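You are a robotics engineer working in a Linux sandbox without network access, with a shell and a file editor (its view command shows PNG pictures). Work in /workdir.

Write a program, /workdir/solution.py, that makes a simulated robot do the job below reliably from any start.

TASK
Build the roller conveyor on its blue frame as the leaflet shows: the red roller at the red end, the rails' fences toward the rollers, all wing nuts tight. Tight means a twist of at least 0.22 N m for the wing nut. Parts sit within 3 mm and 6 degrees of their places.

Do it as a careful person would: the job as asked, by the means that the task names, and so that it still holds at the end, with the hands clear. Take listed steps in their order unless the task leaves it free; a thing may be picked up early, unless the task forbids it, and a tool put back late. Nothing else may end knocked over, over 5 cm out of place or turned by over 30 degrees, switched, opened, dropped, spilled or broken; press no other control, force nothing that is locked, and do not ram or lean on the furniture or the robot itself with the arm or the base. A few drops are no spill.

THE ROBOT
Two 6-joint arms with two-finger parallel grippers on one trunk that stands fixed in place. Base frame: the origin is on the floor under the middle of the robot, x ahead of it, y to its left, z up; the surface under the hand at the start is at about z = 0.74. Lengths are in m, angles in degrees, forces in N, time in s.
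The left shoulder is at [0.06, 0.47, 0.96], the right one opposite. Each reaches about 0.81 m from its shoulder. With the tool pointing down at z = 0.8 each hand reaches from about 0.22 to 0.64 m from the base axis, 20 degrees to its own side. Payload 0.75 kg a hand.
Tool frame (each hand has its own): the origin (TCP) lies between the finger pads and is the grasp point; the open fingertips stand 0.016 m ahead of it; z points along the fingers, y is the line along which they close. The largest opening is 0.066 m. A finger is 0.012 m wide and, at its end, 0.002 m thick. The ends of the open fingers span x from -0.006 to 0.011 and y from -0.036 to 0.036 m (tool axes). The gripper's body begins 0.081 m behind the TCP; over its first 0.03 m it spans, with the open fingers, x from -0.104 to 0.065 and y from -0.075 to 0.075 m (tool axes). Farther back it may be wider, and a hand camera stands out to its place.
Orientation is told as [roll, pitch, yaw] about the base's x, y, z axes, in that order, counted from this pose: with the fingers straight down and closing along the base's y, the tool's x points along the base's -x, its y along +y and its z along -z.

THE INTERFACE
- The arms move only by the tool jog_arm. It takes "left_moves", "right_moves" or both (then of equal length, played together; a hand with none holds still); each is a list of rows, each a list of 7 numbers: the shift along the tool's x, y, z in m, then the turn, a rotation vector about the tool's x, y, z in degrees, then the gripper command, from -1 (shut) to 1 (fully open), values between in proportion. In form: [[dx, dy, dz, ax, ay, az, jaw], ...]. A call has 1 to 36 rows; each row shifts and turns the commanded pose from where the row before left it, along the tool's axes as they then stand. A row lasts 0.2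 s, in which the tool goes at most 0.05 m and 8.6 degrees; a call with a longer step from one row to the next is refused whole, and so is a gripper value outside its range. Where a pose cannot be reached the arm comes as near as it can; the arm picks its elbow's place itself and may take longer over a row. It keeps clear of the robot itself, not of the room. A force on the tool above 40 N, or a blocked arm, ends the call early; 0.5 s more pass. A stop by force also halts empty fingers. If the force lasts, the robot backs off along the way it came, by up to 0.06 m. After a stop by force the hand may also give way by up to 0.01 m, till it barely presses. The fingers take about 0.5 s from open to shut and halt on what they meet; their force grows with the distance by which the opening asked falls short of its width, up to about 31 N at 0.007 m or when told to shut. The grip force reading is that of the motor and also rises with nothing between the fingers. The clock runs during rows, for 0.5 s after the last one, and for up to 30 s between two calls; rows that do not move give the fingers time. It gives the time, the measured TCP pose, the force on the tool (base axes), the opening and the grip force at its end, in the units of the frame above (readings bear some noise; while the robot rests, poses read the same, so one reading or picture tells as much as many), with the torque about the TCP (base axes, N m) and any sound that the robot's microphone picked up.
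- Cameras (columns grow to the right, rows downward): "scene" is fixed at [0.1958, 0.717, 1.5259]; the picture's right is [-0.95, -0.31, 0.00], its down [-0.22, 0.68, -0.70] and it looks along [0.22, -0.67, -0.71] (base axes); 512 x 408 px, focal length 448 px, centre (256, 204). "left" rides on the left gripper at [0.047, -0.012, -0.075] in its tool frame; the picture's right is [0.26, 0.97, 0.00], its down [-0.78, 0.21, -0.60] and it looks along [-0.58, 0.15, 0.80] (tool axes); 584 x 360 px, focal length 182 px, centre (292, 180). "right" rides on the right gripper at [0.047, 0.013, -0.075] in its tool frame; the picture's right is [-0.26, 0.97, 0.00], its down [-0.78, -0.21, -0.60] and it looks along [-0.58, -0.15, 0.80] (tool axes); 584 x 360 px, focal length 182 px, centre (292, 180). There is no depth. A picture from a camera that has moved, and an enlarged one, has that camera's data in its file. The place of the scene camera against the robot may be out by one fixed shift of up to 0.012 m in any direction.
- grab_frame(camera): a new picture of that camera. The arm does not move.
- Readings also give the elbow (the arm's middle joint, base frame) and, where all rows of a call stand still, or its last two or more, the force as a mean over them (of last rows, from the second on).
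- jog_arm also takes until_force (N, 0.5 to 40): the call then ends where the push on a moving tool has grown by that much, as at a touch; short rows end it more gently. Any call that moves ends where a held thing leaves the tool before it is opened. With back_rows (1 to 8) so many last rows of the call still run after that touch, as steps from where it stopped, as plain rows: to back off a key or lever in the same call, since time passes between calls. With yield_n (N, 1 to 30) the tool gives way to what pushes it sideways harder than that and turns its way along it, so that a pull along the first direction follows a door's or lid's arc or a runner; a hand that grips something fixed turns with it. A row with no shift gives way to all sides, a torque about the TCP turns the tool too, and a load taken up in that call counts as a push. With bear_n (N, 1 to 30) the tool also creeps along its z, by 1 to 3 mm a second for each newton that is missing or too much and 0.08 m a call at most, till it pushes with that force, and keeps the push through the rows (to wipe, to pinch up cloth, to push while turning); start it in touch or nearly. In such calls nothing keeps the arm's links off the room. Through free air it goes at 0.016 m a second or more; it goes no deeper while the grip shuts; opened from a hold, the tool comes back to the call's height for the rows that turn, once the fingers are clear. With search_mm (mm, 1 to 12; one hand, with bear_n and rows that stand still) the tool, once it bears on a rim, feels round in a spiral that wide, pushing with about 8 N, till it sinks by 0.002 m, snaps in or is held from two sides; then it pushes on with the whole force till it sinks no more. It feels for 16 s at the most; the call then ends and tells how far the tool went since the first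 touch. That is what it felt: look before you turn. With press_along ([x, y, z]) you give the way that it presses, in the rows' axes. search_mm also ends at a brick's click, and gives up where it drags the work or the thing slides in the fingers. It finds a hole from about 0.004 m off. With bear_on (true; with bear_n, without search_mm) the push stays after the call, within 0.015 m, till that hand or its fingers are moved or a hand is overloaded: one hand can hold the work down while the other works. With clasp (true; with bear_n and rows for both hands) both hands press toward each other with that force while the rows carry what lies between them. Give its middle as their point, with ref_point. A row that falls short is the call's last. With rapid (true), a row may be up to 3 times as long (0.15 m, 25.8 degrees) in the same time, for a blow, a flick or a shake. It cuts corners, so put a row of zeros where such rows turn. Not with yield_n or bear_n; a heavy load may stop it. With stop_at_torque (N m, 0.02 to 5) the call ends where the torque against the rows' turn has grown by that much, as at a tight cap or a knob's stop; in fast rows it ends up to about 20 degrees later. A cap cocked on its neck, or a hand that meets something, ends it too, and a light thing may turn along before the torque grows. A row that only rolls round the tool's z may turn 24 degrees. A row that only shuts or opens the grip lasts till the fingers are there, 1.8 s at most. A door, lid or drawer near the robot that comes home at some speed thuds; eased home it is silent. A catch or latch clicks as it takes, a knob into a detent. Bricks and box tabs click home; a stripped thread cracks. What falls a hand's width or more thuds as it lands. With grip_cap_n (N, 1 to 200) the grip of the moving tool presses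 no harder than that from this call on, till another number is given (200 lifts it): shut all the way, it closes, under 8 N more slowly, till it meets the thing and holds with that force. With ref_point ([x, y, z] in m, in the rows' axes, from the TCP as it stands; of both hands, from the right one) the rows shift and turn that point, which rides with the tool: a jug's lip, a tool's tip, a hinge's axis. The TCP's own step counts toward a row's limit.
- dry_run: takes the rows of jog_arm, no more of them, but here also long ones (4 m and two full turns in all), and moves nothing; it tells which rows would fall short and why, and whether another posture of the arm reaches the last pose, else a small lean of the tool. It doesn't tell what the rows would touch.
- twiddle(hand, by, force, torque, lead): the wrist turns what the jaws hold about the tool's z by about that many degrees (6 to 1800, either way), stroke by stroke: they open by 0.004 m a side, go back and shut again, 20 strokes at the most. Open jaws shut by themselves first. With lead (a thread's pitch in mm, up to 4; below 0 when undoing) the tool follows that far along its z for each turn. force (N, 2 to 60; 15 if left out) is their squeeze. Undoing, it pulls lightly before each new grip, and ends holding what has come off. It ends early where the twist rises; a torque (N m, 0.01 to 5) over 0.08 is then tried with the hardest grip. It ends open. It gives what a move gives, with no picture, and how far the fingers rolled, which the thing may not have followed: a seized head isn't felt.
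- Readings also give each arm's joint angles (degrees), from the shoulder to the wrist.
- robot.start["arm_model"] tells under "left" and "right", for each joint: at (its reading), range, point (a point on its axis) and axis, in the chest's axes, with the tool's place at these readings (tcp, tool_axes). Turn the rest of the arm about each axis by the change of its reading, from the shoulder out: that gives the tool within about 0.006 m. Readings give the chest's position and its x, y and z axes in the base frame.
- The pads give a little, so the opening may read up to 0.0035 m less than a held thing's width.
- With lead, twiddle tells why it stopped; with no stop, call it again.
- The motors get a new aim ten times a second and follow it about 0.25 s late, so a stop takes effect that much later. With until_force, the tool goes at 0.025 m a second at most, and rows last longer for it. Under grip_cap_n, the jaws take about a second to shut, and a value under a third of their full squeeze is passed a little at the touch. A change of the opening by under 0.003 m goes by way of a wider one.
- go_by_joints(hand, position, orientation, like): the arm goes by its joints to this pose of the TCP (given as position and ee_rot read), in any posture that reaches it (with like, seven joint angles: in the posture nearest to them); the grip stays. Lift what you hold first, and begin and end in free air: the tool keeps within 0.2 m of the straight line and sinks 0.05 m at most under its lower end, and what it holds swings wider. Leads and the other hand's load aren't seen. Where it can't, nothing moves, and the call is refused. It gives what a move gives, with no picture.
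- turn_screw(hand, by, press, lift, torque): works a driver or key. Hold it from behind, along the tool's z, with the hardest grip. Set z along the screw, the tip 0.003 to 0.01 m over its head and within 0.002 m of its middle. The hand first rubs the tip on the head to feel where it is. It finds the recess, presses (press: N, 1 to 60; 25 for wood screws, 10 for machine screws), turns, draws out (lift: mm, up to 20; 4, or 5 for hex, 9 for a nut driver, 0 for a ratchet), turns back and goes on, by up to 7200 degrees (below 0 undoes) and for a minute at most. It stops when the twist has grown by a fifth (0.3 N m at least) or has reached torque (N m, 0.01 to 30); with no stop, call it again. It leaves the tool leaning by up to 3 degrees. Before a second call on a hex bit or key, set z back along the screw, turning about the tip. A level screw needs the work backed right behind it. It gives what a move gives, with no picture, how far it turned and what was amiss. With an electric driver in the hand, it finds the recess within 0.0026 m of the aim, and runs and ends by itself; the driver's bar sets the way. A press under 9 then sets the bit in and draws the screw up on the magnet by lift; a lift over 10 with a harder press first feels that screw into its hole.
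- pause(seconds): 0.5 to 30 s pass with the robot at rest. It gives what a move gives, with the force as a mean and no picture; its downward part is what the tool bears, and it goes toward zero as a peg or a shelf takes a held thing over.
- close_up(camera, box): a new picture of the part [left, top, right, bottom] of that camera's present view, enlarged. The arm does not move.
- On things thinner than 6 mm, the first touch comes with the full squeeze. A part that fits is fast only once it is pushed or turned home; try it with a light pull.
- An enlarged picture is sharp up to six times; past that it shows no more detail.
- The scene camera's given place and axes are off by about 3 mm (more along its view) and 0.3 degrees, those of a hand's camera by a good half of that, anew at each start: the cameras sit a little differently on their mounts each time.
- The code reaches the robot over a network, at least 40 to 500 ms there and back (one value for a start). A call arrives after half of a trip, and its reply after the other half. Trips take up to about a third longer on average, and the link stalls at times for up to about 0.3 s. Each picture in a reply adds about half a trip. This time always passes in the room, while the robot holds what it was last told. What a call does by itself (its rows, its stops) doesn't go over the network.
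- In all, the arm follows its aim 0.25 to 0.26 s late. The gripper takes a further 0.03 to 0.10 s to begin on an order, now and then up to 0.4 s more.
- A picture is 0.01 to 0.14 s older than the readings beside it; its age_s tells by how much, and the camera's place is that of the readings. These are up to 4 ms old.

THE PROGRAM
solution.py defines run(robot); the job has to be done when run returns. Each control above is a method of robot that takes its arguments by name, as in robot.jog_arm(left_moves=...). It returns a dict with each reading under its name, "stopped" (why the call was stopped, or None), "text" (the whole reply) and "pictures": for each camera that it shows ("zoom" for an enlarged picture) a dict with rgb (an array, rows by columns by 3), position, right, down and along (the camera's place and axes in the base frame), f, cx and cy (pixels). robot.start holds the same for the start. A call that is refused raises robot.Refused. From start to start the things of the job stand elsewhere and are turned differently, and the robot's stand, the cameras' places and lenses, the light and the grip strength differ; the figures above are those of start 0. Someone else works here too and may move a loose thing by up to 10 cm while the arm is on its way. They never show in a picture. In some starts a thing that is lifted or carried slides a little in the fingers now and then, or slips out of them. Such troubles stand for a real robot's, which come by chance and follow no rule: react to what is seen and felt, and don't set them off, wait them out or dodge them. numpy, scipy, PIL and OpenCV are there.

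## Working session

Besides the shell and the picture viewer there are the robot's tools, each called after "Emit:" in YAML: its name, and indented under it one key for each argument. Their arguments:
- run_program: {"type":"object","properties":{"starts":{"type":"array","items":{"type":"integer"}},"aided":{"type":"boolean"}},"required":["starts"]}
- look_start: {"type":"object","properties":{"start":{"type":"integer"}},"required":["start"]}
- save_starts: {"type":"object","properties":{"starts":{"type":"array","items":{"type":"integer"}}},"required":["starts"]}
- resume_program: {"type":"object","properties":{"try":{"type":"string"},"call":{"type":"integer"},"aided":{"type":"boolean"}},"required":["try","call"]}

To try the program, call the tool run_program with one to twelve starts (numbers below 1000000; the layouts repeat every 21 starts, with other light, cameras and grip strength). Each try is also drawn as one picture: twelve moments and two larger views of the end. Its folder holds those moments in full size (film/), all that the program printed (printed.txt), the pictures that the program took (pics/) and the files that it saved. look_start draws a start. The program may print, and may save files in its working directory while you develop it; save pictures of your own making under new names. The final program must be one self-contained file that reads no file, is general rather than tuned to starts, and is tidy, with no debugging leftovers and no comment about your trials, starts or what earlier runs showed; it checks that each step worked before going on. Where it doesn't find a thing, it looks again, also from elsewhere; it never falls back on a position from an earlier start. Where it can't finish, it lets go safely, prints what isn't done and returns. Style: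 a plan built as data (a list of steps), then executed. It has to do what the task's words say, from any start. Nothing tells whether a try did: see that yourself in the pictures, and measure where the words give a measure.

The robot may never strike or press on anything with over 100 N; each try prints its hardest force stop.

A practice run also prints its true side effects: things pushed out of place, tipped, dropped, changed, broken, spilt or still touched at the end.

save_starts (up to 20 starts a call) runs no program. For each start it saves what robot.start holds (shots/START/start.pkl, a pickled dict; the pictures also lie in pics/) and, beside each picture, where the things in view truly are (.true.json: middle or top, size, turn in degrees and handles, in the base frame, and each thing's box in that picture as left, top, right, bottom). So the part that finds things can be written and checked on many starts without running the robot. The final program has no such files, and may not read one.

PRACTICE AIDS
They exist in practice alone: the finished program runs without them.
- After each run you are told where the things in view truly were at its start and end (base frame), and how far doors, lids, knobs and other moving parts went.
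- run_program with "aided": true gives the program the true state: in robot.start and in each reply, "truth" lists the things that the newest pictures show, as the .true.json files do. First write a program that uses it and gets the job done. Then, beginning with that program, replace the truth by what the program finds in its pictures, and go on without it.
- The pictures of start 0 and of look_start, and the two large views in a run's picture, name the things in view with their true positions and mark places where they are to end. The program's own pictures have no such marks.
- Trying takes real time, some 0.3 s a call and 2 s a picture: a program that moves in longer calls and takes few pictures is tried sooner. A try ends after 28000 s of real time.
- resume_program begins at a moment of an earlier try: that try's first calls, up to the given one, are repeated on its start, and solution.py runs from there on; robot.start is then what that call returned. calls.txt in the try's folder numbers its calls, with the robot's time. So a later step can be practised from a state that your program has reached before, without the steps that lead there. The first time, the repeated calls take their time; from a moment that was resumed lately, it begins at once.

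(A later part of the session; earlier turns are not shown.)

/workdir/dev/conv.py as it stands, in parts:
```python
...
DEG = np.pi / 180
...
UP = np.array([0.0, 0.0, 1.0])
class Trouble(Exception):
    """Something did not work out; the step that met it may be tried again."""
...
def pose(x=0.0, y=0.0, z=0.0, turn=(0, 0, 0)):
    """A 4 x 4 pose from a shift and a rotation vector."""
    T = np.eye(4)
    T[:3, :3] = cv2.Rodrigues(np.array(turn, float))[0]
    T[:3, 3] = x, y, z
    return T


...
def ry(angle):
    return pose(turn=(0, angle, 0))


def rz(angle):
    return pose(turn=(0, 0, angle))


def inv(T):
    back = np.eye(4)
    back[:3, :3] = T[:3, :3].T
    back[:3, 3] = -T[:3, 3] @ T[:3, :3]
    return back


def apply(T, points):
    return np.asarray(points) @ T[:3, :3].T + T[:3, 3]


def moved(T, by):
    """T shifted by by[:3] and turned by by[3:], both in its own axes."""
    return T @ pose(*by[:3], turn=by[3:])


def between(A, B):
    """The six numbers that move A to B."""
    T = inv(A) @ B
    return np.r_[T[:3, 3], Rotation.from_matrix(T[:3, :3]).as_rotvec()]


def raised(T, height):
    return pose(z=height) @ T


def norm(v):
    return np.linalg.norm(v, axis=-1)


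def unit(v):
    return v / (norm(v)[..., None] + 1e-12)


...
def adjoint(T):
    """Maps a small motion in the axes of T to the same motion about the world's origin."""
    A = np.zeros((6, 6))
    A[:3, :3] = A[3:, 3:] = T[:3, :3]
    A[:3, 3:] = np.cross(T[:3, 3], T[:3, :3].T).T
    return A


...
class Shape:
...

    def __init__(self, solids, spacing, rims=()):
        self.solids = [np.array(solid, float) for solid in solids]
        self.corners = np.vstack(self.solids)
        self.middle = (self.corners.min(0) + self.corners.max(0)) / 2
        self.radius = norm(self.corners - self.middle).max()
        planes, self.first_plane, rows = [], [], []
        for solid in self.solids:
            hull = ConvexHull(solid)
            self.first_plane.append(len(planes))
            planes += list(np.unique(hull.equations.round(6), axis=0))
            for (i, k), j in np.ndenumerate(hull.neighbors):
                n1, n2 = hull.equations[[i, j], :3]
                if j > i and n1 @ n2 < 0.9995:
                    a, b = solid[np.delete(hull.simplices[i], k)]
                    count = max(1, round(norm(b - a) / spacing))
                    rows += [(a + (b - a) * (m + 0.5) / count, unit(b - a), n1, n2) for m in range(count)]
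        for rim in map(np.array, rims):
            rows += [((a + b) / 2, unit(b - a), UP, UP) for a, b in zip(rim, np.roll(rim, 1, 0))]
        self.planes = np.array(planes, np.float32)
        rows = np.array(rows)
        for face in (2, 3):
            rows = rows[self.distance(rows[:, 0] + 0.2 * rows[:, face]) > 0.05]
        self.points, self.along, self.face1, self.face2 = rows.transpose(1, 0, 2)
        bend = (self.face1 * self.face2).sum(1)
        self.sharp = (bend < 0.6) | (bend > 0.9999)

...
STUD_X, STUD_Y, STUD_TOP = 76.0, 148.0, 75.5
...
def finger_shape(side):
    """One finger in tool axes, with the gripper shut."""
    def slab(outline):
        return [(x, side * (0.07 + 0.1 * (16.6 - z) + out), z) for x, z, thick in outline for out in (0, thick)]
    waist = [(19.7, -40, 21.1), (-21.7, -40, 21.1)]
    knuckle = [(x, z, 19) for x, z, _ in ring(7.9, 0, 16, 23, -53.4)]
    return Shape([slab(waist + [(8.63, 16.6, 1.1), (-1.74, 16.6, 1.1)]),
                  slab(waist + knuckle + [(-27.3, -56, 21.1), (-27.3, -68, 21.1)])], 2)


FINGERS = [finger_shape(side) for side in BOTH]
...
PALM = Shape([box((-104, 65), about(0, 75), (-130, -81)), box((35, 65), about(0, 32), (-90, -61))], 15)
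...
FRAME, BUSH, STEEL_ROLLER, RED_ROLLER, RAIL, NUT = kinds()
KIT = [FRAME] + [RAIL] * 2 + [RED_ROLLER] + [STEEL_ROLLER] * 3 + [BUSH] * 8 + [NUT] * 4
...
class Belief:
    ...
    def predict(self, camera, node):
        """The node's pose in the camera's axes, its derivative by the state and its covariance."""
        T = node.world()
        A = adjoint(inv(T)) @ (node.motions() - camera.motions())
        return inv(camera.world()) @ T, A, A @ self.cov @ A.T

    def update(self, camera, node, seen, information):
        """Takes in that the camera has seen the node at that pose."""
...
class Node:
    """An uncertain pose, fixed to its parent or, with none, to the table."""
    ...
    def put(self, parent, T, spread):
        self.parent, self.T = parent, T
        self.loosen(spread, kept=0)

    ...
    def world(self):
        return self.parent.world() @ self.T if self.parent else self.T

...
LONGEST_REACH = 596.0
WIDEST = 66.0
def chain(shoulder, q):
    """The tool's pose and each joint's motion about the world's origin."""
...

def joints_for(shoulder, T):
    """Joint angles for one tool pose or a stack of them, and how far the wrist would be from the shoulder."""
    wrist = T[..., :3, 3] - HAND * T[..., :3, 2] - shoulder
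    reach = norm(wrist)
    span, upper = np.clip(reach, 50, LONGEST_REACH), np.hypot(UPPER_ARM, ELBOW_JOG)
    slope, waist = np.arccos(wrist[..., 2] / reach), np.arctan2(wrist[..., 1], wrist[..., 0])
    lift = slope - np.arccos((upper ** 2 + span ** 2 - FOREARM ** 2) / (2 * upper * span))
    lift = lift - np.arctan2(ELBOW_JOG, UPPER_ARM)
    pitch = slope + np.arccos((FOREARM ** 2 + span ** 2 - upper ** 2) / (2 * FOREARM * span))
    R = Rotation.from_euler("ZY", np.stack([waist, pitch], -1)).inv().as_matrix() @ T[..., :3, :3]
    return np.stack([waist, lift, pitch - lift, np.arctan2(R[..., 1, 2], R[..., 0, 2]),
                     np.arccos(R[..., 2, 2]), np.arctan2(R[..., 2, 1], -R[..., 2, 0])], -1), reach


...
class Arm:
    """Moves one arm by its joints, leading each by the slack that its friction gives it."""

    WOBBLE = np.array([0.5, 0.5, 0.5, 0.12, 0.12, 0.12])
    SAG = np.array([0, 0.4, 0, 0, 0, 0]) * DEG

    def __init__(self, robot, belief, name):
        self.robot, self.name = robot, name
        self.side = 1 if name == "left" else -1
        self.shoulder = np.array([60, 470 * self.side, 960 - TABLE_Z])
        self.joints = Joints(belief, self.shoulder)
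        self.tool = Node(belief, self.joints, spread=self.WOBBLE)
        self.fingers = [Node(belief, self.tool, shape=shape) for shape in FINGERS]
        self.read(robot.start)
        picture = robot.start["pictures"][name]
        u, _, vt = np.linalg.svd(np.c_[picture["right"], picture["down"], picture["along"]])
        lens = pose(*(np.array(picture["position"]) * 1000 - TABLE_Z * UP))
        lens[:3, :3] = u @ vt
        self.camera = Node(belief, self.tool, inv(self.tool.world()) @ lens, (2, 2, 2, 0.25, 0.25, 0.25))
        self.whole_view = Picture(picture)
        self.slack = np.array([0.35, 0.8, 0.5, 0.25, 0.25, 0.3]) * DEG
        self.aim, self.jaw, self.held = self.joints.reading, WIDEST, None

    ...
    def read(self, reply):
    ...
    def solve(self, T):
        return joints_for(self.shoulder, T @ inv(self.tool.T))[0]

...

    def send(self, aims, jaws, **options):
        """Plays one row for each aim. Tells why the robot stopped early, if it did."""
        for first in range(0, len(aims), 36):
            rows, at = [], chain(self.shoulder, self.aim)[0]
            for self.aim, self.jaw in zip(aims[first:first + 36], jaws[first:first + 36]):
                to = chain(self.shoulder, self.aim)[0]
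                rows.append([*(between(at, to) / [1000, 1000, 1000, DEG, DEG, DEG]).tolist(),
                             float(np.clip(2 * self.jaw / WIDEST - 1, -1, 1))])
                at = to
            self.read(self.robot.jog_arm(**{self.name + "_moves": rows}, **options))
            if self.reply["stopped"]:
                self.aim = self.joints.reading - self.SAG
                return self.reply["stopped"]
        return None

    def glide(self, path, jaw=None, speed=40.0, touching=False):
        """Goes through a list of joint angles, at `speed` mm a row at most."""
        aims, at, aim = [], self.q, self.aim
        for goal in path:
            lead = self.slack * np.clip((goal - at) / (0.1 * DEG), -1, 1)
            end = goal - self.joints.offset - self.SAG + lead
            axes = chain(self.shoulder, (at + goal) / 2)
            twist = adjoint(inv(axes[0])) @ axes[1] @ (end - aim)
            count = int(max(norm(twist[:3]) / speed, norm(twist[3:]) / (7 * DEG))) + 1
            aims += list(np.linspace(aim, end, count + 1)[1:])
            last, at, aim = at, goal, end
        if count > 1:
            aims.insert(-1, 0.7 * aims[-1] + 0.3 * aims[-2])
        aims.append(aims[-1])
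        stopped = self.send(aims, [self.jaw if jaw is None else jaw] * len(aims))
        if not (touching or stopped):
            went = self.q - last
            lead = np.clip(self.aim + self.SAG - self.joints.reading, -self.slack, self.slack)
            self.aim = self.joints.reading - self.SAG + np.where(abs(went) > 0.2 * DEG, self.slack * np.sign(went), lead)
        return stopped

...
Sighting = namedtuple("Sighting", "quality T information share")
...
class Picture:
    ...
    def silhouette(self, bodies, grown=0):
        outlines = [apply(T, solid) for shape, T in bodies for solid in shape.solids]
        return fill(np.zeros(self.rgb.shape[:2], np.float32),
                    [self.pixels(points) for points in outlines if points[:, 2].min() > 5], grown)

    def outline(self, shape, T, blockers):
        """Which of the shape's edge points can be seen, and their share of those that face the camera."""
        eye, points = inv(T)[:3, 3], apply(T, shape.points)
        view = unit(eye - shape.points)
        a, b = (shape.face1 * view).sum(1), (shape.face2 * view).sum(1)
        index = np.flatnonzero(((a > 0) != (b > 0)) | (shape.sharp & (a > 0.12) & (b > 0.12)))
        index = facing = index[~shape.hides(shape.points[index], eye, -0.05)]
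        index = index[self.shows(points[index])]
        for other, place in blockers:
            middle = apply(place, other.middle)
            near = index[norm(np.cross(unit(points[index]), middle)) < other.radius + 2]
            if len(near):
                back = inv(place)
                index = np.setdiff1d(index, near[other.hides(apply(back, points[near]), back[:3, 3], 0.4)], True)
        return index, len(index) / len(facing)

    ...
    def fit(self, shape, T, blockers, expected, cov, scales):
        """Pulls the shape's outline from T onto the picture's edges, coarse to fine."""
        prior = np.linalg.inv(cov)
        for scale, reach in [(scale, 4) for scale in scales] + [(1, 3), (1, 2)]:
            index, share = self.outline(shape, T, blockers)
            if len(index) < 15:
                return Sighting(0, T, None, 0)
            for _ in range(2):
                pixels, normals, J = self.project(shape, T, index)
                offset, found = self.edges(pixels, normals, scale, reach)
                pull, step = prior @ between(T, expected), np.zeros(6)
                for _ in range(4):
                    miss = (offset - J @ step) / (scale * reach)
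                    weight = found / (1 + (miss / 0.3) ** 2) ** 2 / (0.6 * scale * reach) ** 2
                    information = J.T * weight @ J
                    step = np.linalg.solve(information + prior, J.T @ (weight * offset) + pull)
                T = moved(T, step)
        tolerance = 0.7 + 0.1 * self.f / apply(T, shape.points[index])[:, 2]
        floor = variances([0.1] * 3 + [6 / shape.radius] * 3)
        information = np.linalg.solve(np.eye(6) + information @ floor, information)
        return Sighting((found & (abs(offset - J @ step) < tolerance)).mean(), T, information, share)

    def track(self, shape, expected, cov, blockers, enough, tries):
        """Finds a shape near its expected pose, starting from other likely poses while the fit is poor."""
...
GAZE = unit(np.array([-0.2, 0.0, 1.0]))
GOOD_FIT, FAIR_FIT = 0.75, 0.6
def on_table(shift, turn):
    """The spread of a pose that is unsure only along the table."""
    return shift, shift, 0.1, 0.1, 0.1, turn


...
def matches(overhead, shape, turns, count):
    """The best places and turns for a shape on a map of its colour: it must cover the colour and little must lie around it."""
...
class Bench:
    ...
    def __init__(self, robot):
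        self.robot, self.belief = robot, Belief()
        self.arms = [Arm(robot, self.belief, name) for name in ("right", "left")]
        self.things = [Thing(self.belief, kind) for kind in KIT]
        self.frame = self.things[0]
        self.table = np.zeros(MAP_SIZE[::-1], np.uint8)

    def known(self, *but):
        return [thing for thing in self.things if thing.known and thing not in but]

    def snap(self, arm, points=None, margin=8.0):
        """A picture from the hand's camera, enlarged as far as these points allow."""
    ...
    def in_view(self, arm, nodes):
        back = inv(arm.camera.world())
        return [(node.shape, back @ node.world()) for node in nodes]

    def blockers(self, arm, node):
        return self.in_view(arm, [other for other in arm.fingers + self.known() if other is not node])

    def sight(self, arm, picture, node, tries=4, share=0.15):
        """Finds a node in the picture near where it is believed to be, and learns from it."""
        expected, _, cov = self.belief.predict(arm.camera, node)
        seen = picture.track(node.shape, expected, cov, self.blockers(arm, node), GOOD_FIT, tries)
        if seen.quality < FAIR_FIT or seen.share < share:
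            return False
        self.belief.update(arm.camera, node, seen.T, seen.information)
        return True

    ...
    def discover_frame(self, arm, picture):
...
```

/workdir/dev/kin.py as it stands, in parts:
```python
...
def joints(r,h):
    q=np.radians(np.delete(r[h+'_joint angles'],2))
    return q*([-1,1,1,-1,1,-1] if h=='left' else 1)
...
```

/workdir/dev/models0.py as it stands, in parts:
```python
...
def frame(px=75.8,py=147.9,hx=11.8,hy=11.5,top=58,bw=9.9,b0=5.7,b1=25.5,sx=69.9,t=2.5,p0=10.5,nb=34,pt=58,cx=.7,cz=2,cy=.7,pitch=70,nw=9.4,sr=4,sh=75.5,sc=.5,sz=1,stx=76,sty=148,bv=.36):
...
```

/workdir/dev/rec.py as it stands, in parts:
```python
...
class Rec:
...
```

View /tmp/m.png

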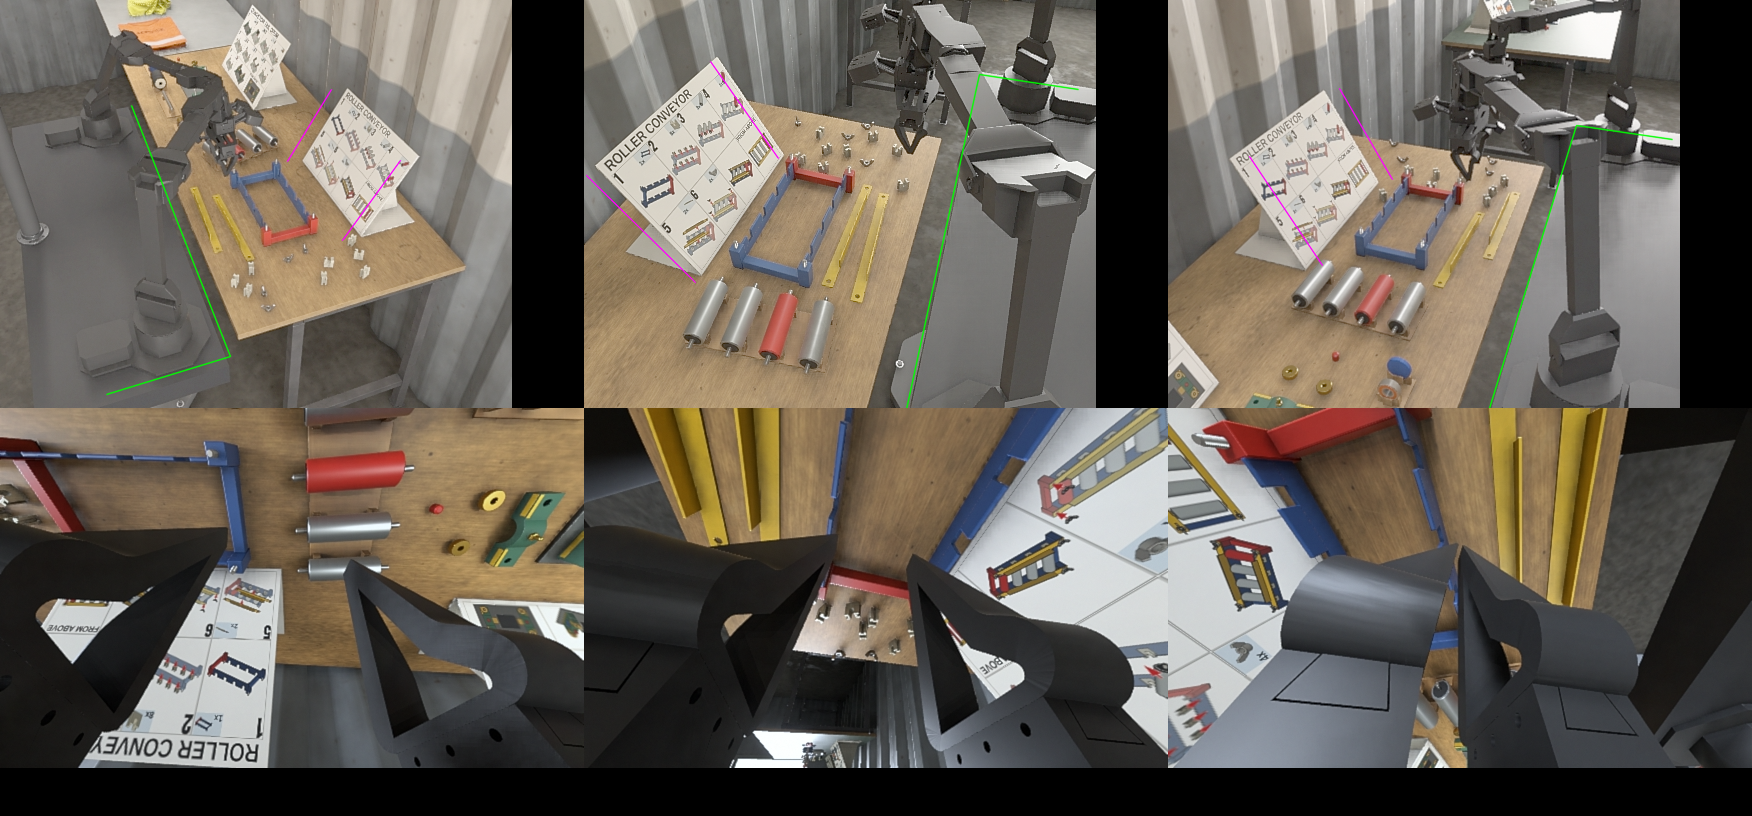

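```bash
cd /workdir/src; python - <<'E'
def sub(f,a,b,n=1):
    s=open(f).read();assert s.count(a)>=1,(f,a);open(f,'w').write(s.replace(a,b))
sub('a_geometry.py','def __init__(self, solids, spacing, rims=()):','def __init__(self, solids, spacing, rims=(), exact_above=-np.inf):')
sub('a_geometry.py','''        rows = np.array(rows)
''','''        rows = np.array([row for row in rows if row[0][2] > exact_above])
''')
sub('a_geometry.py','(-27.3, -68, 21.1)])], 2)','(-27.3, -68, 21.1)])], 2, exact_above=-36)')
sub('e_vision.py','''        """Which of the shape's edge points can be seen, and their share of those that face the camera."""''','''        """The shape's edge points that can be seen, how plainly each should show, and what share is not hidden."""''')
sub('e_vision.py','''        index = np.flatnonzero(((a > 0) != (b > 0)) | (shape''','''        contour = (a > 0) != (b > 0)
        index = np.flatnonzero(contour | (shape''')
sub('e_vision.py','return index, len(index) / len(facing)','return index, 0.3 + 0.7 * contour[index], len(index) / len(facing)')
sub('e_vision.py','index, share = self.outline','index, plainness, share = self.outline')
sub('e_vision.py','''        return Sighting((found & (abs(offset - J @ step) < tolerance)).mean(), T''','''        return Sighting(np.average(found & (abs(offset - J @ step) < tolerance), weights=plainness), T''')
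sub('d_arm.py','def joints_for(shoulder, T):','def joints_for(shoulder, T, longest=605.0):')
sub('d_arm.py','np.clip(reach, 50, LONGEST_REACH)','np.clip(reach, 50, longest)')
sub('d_arm.py','T @ inv(self.tool.T))[0]','T @ inv(self.tool.T), LONGEST_REACH)[0]')
sub('d_arm.py','''        self.slack = np.array([0.35, 0.8, 0.5, 0.25, 0.25, 0.3]) * DEG
''','')
sub('d_arm.py','''    SAG = np.array([0, 0.4, 0, 0, 0, 0]) * DEG
''','''    SAG = np.array([0, 0.4, 0, 0, 0, 0]) * DEG
    SLACK = np.array([0.3, 0.72, 0.42, 0.1, 0.08, 0.22]) * DEG
    TRIAL_SHIFTS = np.array(list(product(*[np.linspace(-8, 8, 33)] * 3))) * [1, 1, 2.5]
''')
s=open('d_arm.py').read();s=s[:s.index('    def glide(')]+'''    def take_up_slack(self, went):
        """After a free move, each joint that went somewhere trails its aim by its whole slack."""
        lead = np.clip(self.aim + self.SAG - self.joints.reading, -self.SLACK, self.SLACK)
        self.aim = self.joints.reading - self.SAG + np.where(abs(went) > 0.12 * DEG, self.SLACK * np.sign(went), lead)

    def glide(self, path, jaw=None, speed=40.0, touching=False):
        """Goes through a list of joint angles, at `speed` mm a row at most."""
        aims, at, aim = [], self.q, self.aim
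        for goal in path:
            end = goal - self.joints.offset - self.SAG + self.SLACK * np.clip((goal - at) / (0.2 * DEG), -1, 1)
            T, axes = chain(self.shoulder, (at + goal) / 2)
            motion = adjoint(inv(T)) @ axes @ (end - aim)
            count = int(max(norm(motion[:3]) / speed, norm(motion[3:]) / (7 * DEG))) + 1
            aims += list(np.linspace(aim, end, count + 1)[1:])
            last, at, aim = at, goal, end
        if len(aims) > 1:
            aims.insert(-1, 0.7 * aims[-1] + 0.3 * aims[-2])
        if self.send(aims + aims[-1:], self.jaw if jaw is None else jaw):
            raise Trouble(f"the {self.name} arm was stopped: {self.reply['stopped']}")
        if not touching:
            self.take_up_slack(self.q - last)

    def inch(self, by, touching=False):
        """Shifts the tool a little, by the shift of the aim that does it best through the joints' slack."""
        J = adjoint(pose(*-self.joints.T[:3, 3])) @ self.joints.axes
        shifts, before = self.TRIAL_SHIFTS + by, self.q
        lead = self.aim + self.SAG - self.joints.reading + shifts @ np.linalg.inv(J)[:, :3].T
        miss = (lead - np.clip(lead, -self.SLACK, self.SLACK)) @ J[:3].T - by
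        best = shifts[(norm(miss * [1, 1, 0.5]) ** 2 + 0.001 * norm(shifts) ** 2).argmin()]
        if self.send([joints_for(self.shoulder, pose(*best) @ chain(self.shoulder, self.aim)[0])[0]] * 2, self.jaw):
            raise Trouble(f"the {self.name} arm was stopped: {self.reply['stopped']}")
        LOG(2, 'inch', by, 'cmd', best, 'went', J[:3] @ (self.q - before), 'F', self.reply[self.name + '_ft_force'])  #DEV
        if not touching:
            self.take_up_slack(self.q - before)

    def line(self, T, jaw=None, **options):
        """Goes straight to a tool pose."""
        start = self.tool.world()
        way = between(start, T)
        count = int(norm(way[:3]) / 12) + 1
        self.glide([self.solve(moved(start, way * (k + 1) / count)) for k in range(count)], jaw, **options)

    def settle(self, T, point, within):
        """Works a point, given in tool axes, to where it would be with the tool at T."""
        for _ in range(10):
            miss = apply(T, point) - apply(self.tool.world(), point)
            if norm(miss * [1, 1, 0.5]) < within:
                break
            self.inch(miss)
        LOG(1, 'settle', _, miss, between(self.tool.world(), T)[3:] / DEG)  #DEV

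    def grip(self, width):
        self.send([self.aim] * 3, width)
'''
s=s.replace('def send(self, aims, jaws, **options):','def send(self, aims, jaw, **options):').replace('''        for first in range(0, len(aims), 36):
''','''        self.jaw = float(np.clip(jaw, 0, WIDEST))
        for first in range(0, len(aims), 36):
''').replace('for self.aim, self.jaw in zip(aims[first:first + 36], jaws[first:first + 36]):','for self.aim in aims[first:first + 36]:').replace('''.tolist(),
                             float(np.clip(2 * self.jaw / WIDEST - 1, -1, 1))])''','''.tolist(), 2 * self.jaw / WIDEST - 1])''')
open('d_arm.py','w').write(s+'\n')
s=open('f_bench.py').read().rstrip()+'''

    def missing(self, kind):
        return [thing for thing in self.things if thing.kind is kind and not thing.known]

    def identify(self, arm, guesses):
        """Looks closely at one place and takes the best of these (kind, pose) guesses, if it fits well."""
        picture = self.snap(arm, np.vstack([apply(T, kind.shape.corners) for kind, T in guesses]), 15)
        trials = []
        for kind, T in guesses:
            self.probe.put(None, T, on_table(6, 8))
            expected, _, cov = self.belief.predict(arm.camera, self.probe)
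            seen = picture.track(kind.shape, expected, cov, self.blockers(arm, None), 1, 1)
            trials.append((seen.quality * (seen.share > 0.7), kind, T, seen))
        quality, kind, T, seen = max(trials, key=lambda trial: trial[0])
        LOG(1, 'identify', kind.name, T[:2, 3], np.array(sorted(t[0] for t in trials)[-4:]), 'other', max([t[0] for t in trials if t[1] is not kind] + [0]))  #DEV
        NOTE('fit', tag='identify ' + kind.name, kind=kind.name, T=seen.T, quality=quality, blockers=self.blockers(arm, None))  #DEV
        if quality > GOOD_FIT and self.missing(kind):
            thing = self.missing(kind)[0]
            thing.put(None, T, on_table(20, 30))
            self.belief.update(arm.camera, thing, seen.T, seen.information)
            thing.known = True

    def search(self, arm):
        """Takes a picture, maps the bare table in it and identifies the things that are still missing."""
        picture = self.snap(arm)
        if self.frame.known:
            self.sight(arm, picture, self.frame, tries=1, share=0.3)
        colours = picture.colours()
        open_view = 1 - picture.silhouette(self.in_view(arm, arm.fingers), 6)
        self.table |= self.overhead(arm, picture, colours["wood"] * open_view, 0) > 0.5
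        for kinds_ in ((RAIL,), (RED_ROLLER,), (STEEL_ROLLER,), (BUSH, NUT)):
            first, wanted = kinds_[0], sum(len(self.missing(kind)) for kind in kinds_)
            if not wanted:
                continue
            unexplained = colours[first.colour] * (1 - picture.silhouette(self.in_view(arm, self.known()), 4))
            overhead = self.overhead(arm, picture, unexplained, apply(first.rests[0], first.shape.middle)[2])
            turns = [pose()] if first is BUSH else [rz(yaw * DEG) for yaw in range(0, 180, 5)]
            yaws = range(0, 180, 20) if first is BUSH else (0, 180) if first is RAIL else [0]
            for T in matches(overhead, first.shape, turns, wanted + 2):
                if any(map(self.missing, kinds_)) and self.in_plain_view(arm, first.shape, T @ first.rests[0]):
                    self.identify(arm, [(kind, T @ rz(yaw * DEG) @ kind.rests[0]) for kind in kinds_ for yaw in yaws])

    def in_plain_view(self, arm, shape, T):
        return arm.whole_view.outline(shape, inv(arm.camera.world()) @ T, self.blockers(arm, None))[2] > 0.7

'''
s=s.replace("        self.frame = self.things[0]\n","        self.frame, self.probe = self.things[0], Node(self.belief)\n")
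open('f_bench.py','w').write(s)
E
cat > g_moves.py <<'E'

# ---------------------------------------------------------------- getting about

TRUNK_FRONT, TRUNK_TOP = 175.0, 98.0
SURVEY = ((490, 40), (330, 120), (300, 430), (300, 680), (500, 330), (660, 300), (640, 40))
CALIBRATION = (((490, 40), 340, 0), ((470, 70), 260, -60), ((470, 30), 270, 50))


class Scout(Bench):
    """Moves the arms over the bench and looks around with them."""

    def __init__(self, robot):
        super().__init__(robot)
        self.out = list(self.arms)

    def load(self, arm):
        """The corners of the hand and of what it holds, in tool axes."""
        carried = [node for node in arm.fingers + self.known() if node.parent is arm.tool]
        return np.vstack([PALM.corners] + [apply(node.T, node.shape.corners) for node in carried])

    def travel(self, arm, goal, jaw=None):
        """Takes the tool to a pose: up, across above everything, and down. The other arm makes way first."""
        for other in self.out:
            if other is not arm:
                self.withdraw(other)
        self.out = [arm]
        self.cross(arm, goal, jaw)

    def withdraw(self, arm):
        self.cross(arm, chain(arm.shoulder, np.array([10 * arm.side, -25, 115, 0, 90, 0]) * DEG)[0])

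    def cross(self, arm, goal, jaw=None):
        load, start = self.load(arm), arm.tool.world()
        level = 15 + max([STUD_TOP] + [apply(thing.world(), thing.shape.corners)[:, 2].max()
                                       for thing in self.known() if thing.parent is not arm.tool])

        def aloft(T):
            return raised(T, max(0, level - apply(T, load)[:, 2].min()))

        def upright(A, B):
            count = int(np.ceil(abs(B[2, 3] - A[2, 3]) / 20))
            return [arm.solve(A + (B - A) * (k + 1) / count) for k in range(count)]

        path = upright(start, aloft(start))
        if path and jaw is not None and jaw != arm.jaw:
            arm.glide(path)
            path = []
        first, last = arm.solve(aloft(start)), arm.solve(aloft(goal))
        count = int(max(norm(goal[:3, 3] - start[:3, 3]) / 60, norm(last - first) / (12 * DEG))) + 1
        for q in np.linspace(first, last, count + 1)[1:-1]:
            T = aloft(chain(arm.shoulder, q)[0])
            intrusion = TRUNK_FRONT + 15 - apply(T, load[len(PALM.corners):])[:, 0].min()
            path.append(arm.solve(pose(x=max(0, intrusion)) @ T))
        arm.glide(path + [last] + upright(aloft(goal), goal), jaw)

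    def view(self, arm, place, distance=340, yaw=0, jaw=WIDEST):
        """Points the clear part of a hand's camera at a place on the table."""
        outward = unit(np.r_[place - arm.shoulder[:2], 0])
        tool = rz((yaw - 15) * arm.side * DEG) @ ry(np.pi) @ pose(*-(arm.camera.T[:3, 3] + distance * GAZE))
        poses = np.array([pose(*place, turn=np.cross(outward, UP) * lean * DEG) @ tool for lean in range(0, 50, 5)])
        strain = arm.strain(poses)
        if np.isfinite(strain.min()):
            self.travel(arm, poses[strain.argmin()], jaw)

    def calibrate(self, arm):
        """Learns the camera's mount from the fingers, and the joints' offsets from several views of the frame."""
        views = 0
        for (x, y), distance, yaw in CALIBRATION + tuple((place, 340, 0) for place in SURVEY):
            place = np.array([x, y * arm.side], float)
            self.view(arm, (place + self.frame.T[:2, 3]) / 2 if self.frame.known else place, distance, yaw)
            picture = self.snap(arm)
            views += self.sight(arm, picture, self.frame, 12, 0.3) if self.frame.known else self.discover_frame(arm, picture)
            if views == len(CALIBRATION):
                break
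        else:
            raise Trouble("the frame is not found")
        for width in (14, 45):
            arm.grip(width)
            picture = self.snap(arm, np.vstack([apply(finger.world(), finger.shape.points) for finger in arm.fingers]), 1)
            for finger in arm.fingers:
                self.sight(arm, picture, finger)

    def survey(self):
        """Finds the frame and all parts."""
        for arm in self.arms:
            self.calibrate(arm)
            for x, y in SURVEY:
                self.view(arm, np.array([x, y * arm.side]))
                self.search(arm)

E
cat > /workdir/build.sh <<'E'
#!/bin/sh
cd /workdir/src && cat [a-z]_*.py > /workdir/dev/conv.py && grep -v '#DEV' /workdir/dev/conv.py > /workdir/dev/final.py
E
sed -i 's/^        if seen.quality < FAIR_FIT or seen.share < share:/        SEEN(self, arm, node, expected, cov, seen)  #DEV\n&/' f_bench.py
cat > /workdir/dev/harness.py <<'E'
"""dev only: logging hooks, state snapshots"""
import os,sys,pickle,builtins,time,io
import numpy as np,cv2
cv2.setNumThreads(1)
import conv
from conv import *
from rec import Rec
np.set_printoptions(precision=2,suppress=True,linewidth=250)
class G:rec=None;f=None;level=0
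def LOG(level,*a):
    s=' '.join('%.2f'%x if isinstance(x,(float,np.floating)) else str(np.array(x,float)) if isinstance(x,tuple) else str(x) for x in a)
    if G.rec:print(f'{level} {G.rec.n} {G.rec.__dict__.get("clock",0):.0f}s','  '*level+s,file=G.f,flush=True)
    elif level<=G.level:print('  '*level+s)
SHAPES={k.name:k.shape for k in KIT};SHAPES.update(f0=FINGERS[0],f1=FINGERS[1])
def sname(s):return next(k for k,v in SHAPES.items() if v is s)
def NOTE(_kind,**kw):
    if 'blockers' in kw:kw['blockers']=[(sname(s),T) for s,T in kw['blockers']]
    if G.rec:G.rec.put((_kind,G.rec.n,kw,None))
def SEEN(b,arm,node,expected,cov,seen):
    d=between(expected,seen.T);n=sname(node.shape)
    LOG(1,'see',n,'q',float(seen.quality),'sh',float(seen.share),'chi %.0f'%(d@np.linalg.solve(cov,d)),d[:3].round(1),(d[3:]/DEG).round(1))
    NOTE('fit',tag=n,kind=n,T=seen.T,T0=expected,quality=seen.quality,blockers=b.blockers(arm,node),held=node.parent is arm.tool)
builtins.LOG,builtins.NOTE,builtins.SEEN=LOG,NOTE,SEEN
def ids():return {**{'k'+k.name:k for k in KIT},**{'s'+k:v for k,v in SHAPES.items()}}
def save(obj,name):
    rev={id(v):k for k,v in ids().items()}
    class P(pickle.Pickler):
        def persistent_id(s,o):return 'robot' if isinstance(o,Rec) else rev.get(id(o))
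    with open(name,'wb') as f:P(f).dump(obj)
def restore(name):
    class U(pickle.Unpickler):
        def persistent_load(s,k):return G.rec if k=='robot' else ids()[k]
    return U(open(name,'rb')).load()
def begin(robot):
    G.rec=Rec(robot);G.f=open('log.txt','w');return G.rec
def SAVE(b,tag):
    if G.rec:save(b,f'state_{tag}.pkl');LOG(0,'STATE',tag,time.strftime('%T'))
builtins.SAVE=SAVE
E
cat > /workdir/solution.py <<'E'
import os;os.environ['OMP_NUM_THREADS']='1'
import sys;sys.path.insert(0,'/workdir/dev')
from harness import *
def run(robot):
    b=Scout(begin(robot));t=time.time();c=time.process_time();b.survey();SAVE(b,'survey')
    print('missing',[t.kind.name for t in b.things if not t.known],time.time()-t,time.process_time()-c)
E
/workdir/build.sh
```

```text
(no output)
```

Emit:
run_program:
  starts: [8,19]

```text
start 8: the program ran to its end; ended at 169 s after 152 calls; force stops 0; side effects: none; picture: runs/011_start8/film.png
truly, at the start (base frame, m): saddle bush middle [0.504, -0.032, 0.754], turned -68.0 degrees; saddle bush middle [0.409, -0.045, 0.754], turned -23.0 degrees; saddle bush middle [0.571, -0.065, 0.754], turned 125.0 degrees; saddle bush middle [0.321, -0.184, 0.754], turned 159.0 degrees; saddle bush middle [0.295, -0.234, 0.754], turned -84.0 degrees; saddle bush middle [0.469, -0.218, 0.754], turned 129.0 degrees; saddle bush middle [0.586, 0.136, 0.754], turned -90.0 degrees; saddle bush middle [0.475, -0.175, 0.754], turned -180.0 degrees; steel roller middle [0.282, 0.435, 0.775], turned 4.0 degrees; steel roller middle [0.498, 0.449, 0.775], turned 4.0 degrees; steel roller middle [0.426, 0.444, 0.775], turned 4.0 degrees; brake roller middle [0.354, 0.439, 0.775], turned 4.0 degrees; guide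 rail middle [0.326, 0.112, 0.755], turned -89.0 degrees; guide rail middle [0.257, 0.11, 0.755], turned 90.0 degrees; wing nut middle [0.369, -0.109, 0.75], turned 157.0 degrees; wing nut middle [0.489, -0.076, 0.75], turned 178.0 degrees
truly, at the end (base frame, m): saddle bush middle [0.504, -0.032, 0.754], turned -68.0 degrees; saddle bush middle [0.409, -0.045, 0.754], turned -23.0 degrees; saddle bush middle [0.571, -0.065, 0.754], turned 125.0 degrees; saddle bush middle [0.321, -0.184, 0.754], turned 159.0 degrees; saddle bush middle [0.295, -0.234, 0.754], turned -84.0 degrees; saddle bush middle [0.469, -0.218, 0.754], turned 129.0 degrees; saddle bush middle [0.586, 0.136, 0.754], turned -90.0 degrees; saddle bush middle [0.475, -0.175, 0.754], turned -180.0 degrees; steel roller middle [0.282, 0.435, 0.775], turned 4.0 degrees; steel roller middle [0.498, 0.449, 0.775], turned 4.0 degrees; steel roller middle [0.426, 0.444, 0.775], turned 4.0 degrees; brake roller middle [0.354, 0.439, 0.775], turned 4.0 degrees; guide rail middle [0.326, 0.112, 0.755], turned -89.0 degrees; guide rail middle [0.257, 0.11, 0.755], turned 90.0 degrees; wing nut middle [0.369, -0.109, 0.75], turned 157.0 degrees; wing nut middle [0.489, -0.076, 0.75], turned 178.0 degrees
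missing ['wing nut', 'wing nut', 'wing nut', 'wing nut'] 155.19183325767517 26.327587915

start 19: the program ran to its end; ended at 146 s after 153 calls; force stops 0; side effects: none; picture: runs/011_start19/film.png
truly, at the start (base frame, m): saddle bush middle [0.493, -0.301, 0.754], turned -76.0 degrees; saddle bush middle [0.48, -0.189, 0.754], turned -65.0 degrees; saddle bush middle [0.537, -0.295, 0.754], turned -89.0 degrees; saddle bush middle [0.589, -0.264, 0.754], turned 34.0 degrees; saddle bush middle [0.448, -0.383, 0.754], turned -52.0 degrees; saddle bush middle [0.607, -0.175, 0.754], turned 173.0 degrees; saddle bush middle [0.367, -0.243, 0.754], turned -165.0 degrees; saddle bush middle [0.635, -0.343, 0.754], turned 119.0 degrees; steel roller middle [0.418, 0.325, 0.775], turned 0.0 degrees; steel roller middle [0.634, 0.326, 0.775], turned 0.0 degrees; steel roller middle [0.562, 0.325, 0.775], turned 0.0 degrees; brake roller middle [0.49, 0.325, 0.775], turned 0.0 degrees; guide rail middle [0.429, 0.064, 0.755], turned -91.0 degrees; guide rail middle [0.345, 0.03, 0.755], turned -91.0 degrees; wing nut middle [0.343, -0.347, 0.75], turned 172.0 degrees; wing nut middle [0.436, -0.143, 0.75], turned 78.0 degrees
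truly, at the end (base frame, m): saddle bush middle [0.493, -0.301, 0.754], turned -76.0 degrees; saddle bush middle [0.48, -0.189, 0.754], turned -65.0 degrees; saddle bush middle [0.537, -0.295, 0.754], turned -89.0 degrees; saddle bush middle [0.589, -0.264, 0.754], turned 34.0 degrees; saddle bush middle [0.448, -0.383, 0.754], turned -52.0 degrees; saddle bush middle [0.607, -0.175, 0.754], turned 173.0 degrees; saddle bush middle [0.367, -0.243, 0.754], turned -165.0 degrees; saddle bush middle [0.635, -0.343, 0.754], turned 119.0 degrees; steel roller middle [0.418, 0.325, 0.775], turned 0.0 degrees; steel roller middle [0.634, 0.326, 0.775], turned 0.0 degrees; steel roller middle [0.562, 0.325, 0.775], turned 0.0 degrees; brake roller middle [0.49, 0.325, 0.775], turned 0.0 degrees; guide rail middle [0.429, 0.064, 0.755], turned -91.0 degrees; guide rail middle [0.345, 0.03, 0.755], turned -91.0 degrees; wing nut middle [0.343, -0.347, 0.75], turned 172.0 degrees; wing nut middle [0.436, -0.143, 0.75], turned 78.0 degrees
missing ['red roller', 'steel roller', 'steel roller', 'wing nut', 'wing nut', 'wing nut', 'wing nut'] 140.8722279071808 22.211590085
```

```bash
cd /workdir && wc -l src/*.py dev/*.py && cat build.sh && cat solution.py && cat dev/harness.py
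```

```text
   223 src/a_geometry.py
    43 src/b_parts.py
    75 src/c_belief.py
   174 src/d_arm.py
   165 src/e_vision.py
   165 src/f_bench.py
    90 src/g_moves.py
    42 dev/basic.py
   935 dev/conv.py
   930 dev/final.py
    32 dev/findframe0.py
   209 dev/geo.py
    38 dev/harness.py
    28 dev/id1.py
    11 dev/id2.py
    29 dev/id3.py
    19 dev/id4.py
    33 dev/kin.py
    20 dev/m_fingers.py
    20 dev/m_frame.py
    25 dev/m_frame2.py
    44 dev/m_rest.py
    47 dev/models0.py
    13 dev/plot.py
    33 dev/probe_survey.py
    37 dev/rec.py
    27 dev/steps.py
    12 dev/util.py
  3519 total
#!/bin/sh
cd /workdir/src && cat [a-z]_*.py > /workdir/dev/conv.py && grep -v '#DEV' /workdir/dev/conv.py > /workdir/dev/final.py
import os;os.environ['OMP_NUM_THREADS']='1'
import sys;sys.path.insert(0,'/workdir/dev')
from harness import *
def run(robot):
    b=Scout(begin(robot));t=time.time();c=time.process_time();b.survey();SAVE(b,'survey')
    print('missing',[t.kind.name for t in b.things if not t.known],time.time()-t,time.process_time()-c)
"""dev only: logging hooks, state snapshots"""
import os,sys,pickle,builtins,time,io
import numpy as np,cv2
cv2.setNumThreads(1)
import conv
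from conv import *
from rec import Rec
np.set_printoptions(precision=2,suppress=True,linewidth=250)
class G:rec=None;f=None;level=0
def LOG(level,*a):
    s=' '.join('%.2f'%x if isinstance(x,(float,np.floating)) else str(np.array(x,float)) if isinstance(x,tuple) else str(x) for x in a)
    if G.rec:print(f'{level} {G.rec.n} {G.rec.__dict__.get("clock",0):.0f}s','  '*level+s,file=G.f,flush=True)
    elif level<=G.level:print('  '*level+s)
SHAPES={k.name:k.shape for k in KIT};SHAPES.update(f0=FINGERS[0],f1=FINGERS[1])
def sname(s):return next(k for k,v in SHAPES.items() if v is s)
def NOTE(_kind,**kw):
    if 'blockers' in kw:kw['blockers']=[(sname(s),T) for s,T in kw['blockers']]
    if G.rec:G.rec.put((_kind,G.rec.n,kw,None))
def SEEN(b,arm,node,expected,cov,seen):
    d=between(expected,seen.T);n=sname(node.shape)
    LOG(1,'see',n,'q',float(seen.quality),'sh',float(seen.share),'chi %.0f'%(d@np.linalg.solve(cov,d)),d[:3].round(1),(d[3:]/DEG).round(1))
    NOTE('fit',tag=n,kind=n,T=seen.T,T0=expected,quality=seen.quality,blockers=b.blockers(arm,node),held=node.parent is arm.tool)
builtins.LOG,builtins.NOTE,builtins.SEEN=LOG,NOTE,SEEN
def ids():return {**{'k'+k.name:k for k in KIT},**{'s'+k:v for k,v in SHAPES.items()}}
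def save(obj,name):
    rev={id(v):k for k,v in ids().items()}
    class P(pickle.Pickler):
        def persistent_id(s,o):return 'robot' if isinstance(o,Rec) else rev.get(id(o))
    with open(name,'wb') as f:P(f).dump(obj)
def restore(name):
    class U(pickle.Unpickler):
        def persistent_load(s,k):return G.rec if k=='robot' else ids()[k]
    return U(open(name,'rb')).load()
def begin(robot):
    G.rec=Rec(robot);G.f=open('log.txt','w');return G.rec
def SAVE(b,tag):
    if G.rec:save(b,f'state_{tag}.pkl');LOG(0,'STATE',tag,time.strftime('%T'))
builtins.SAVE=SAVE
```

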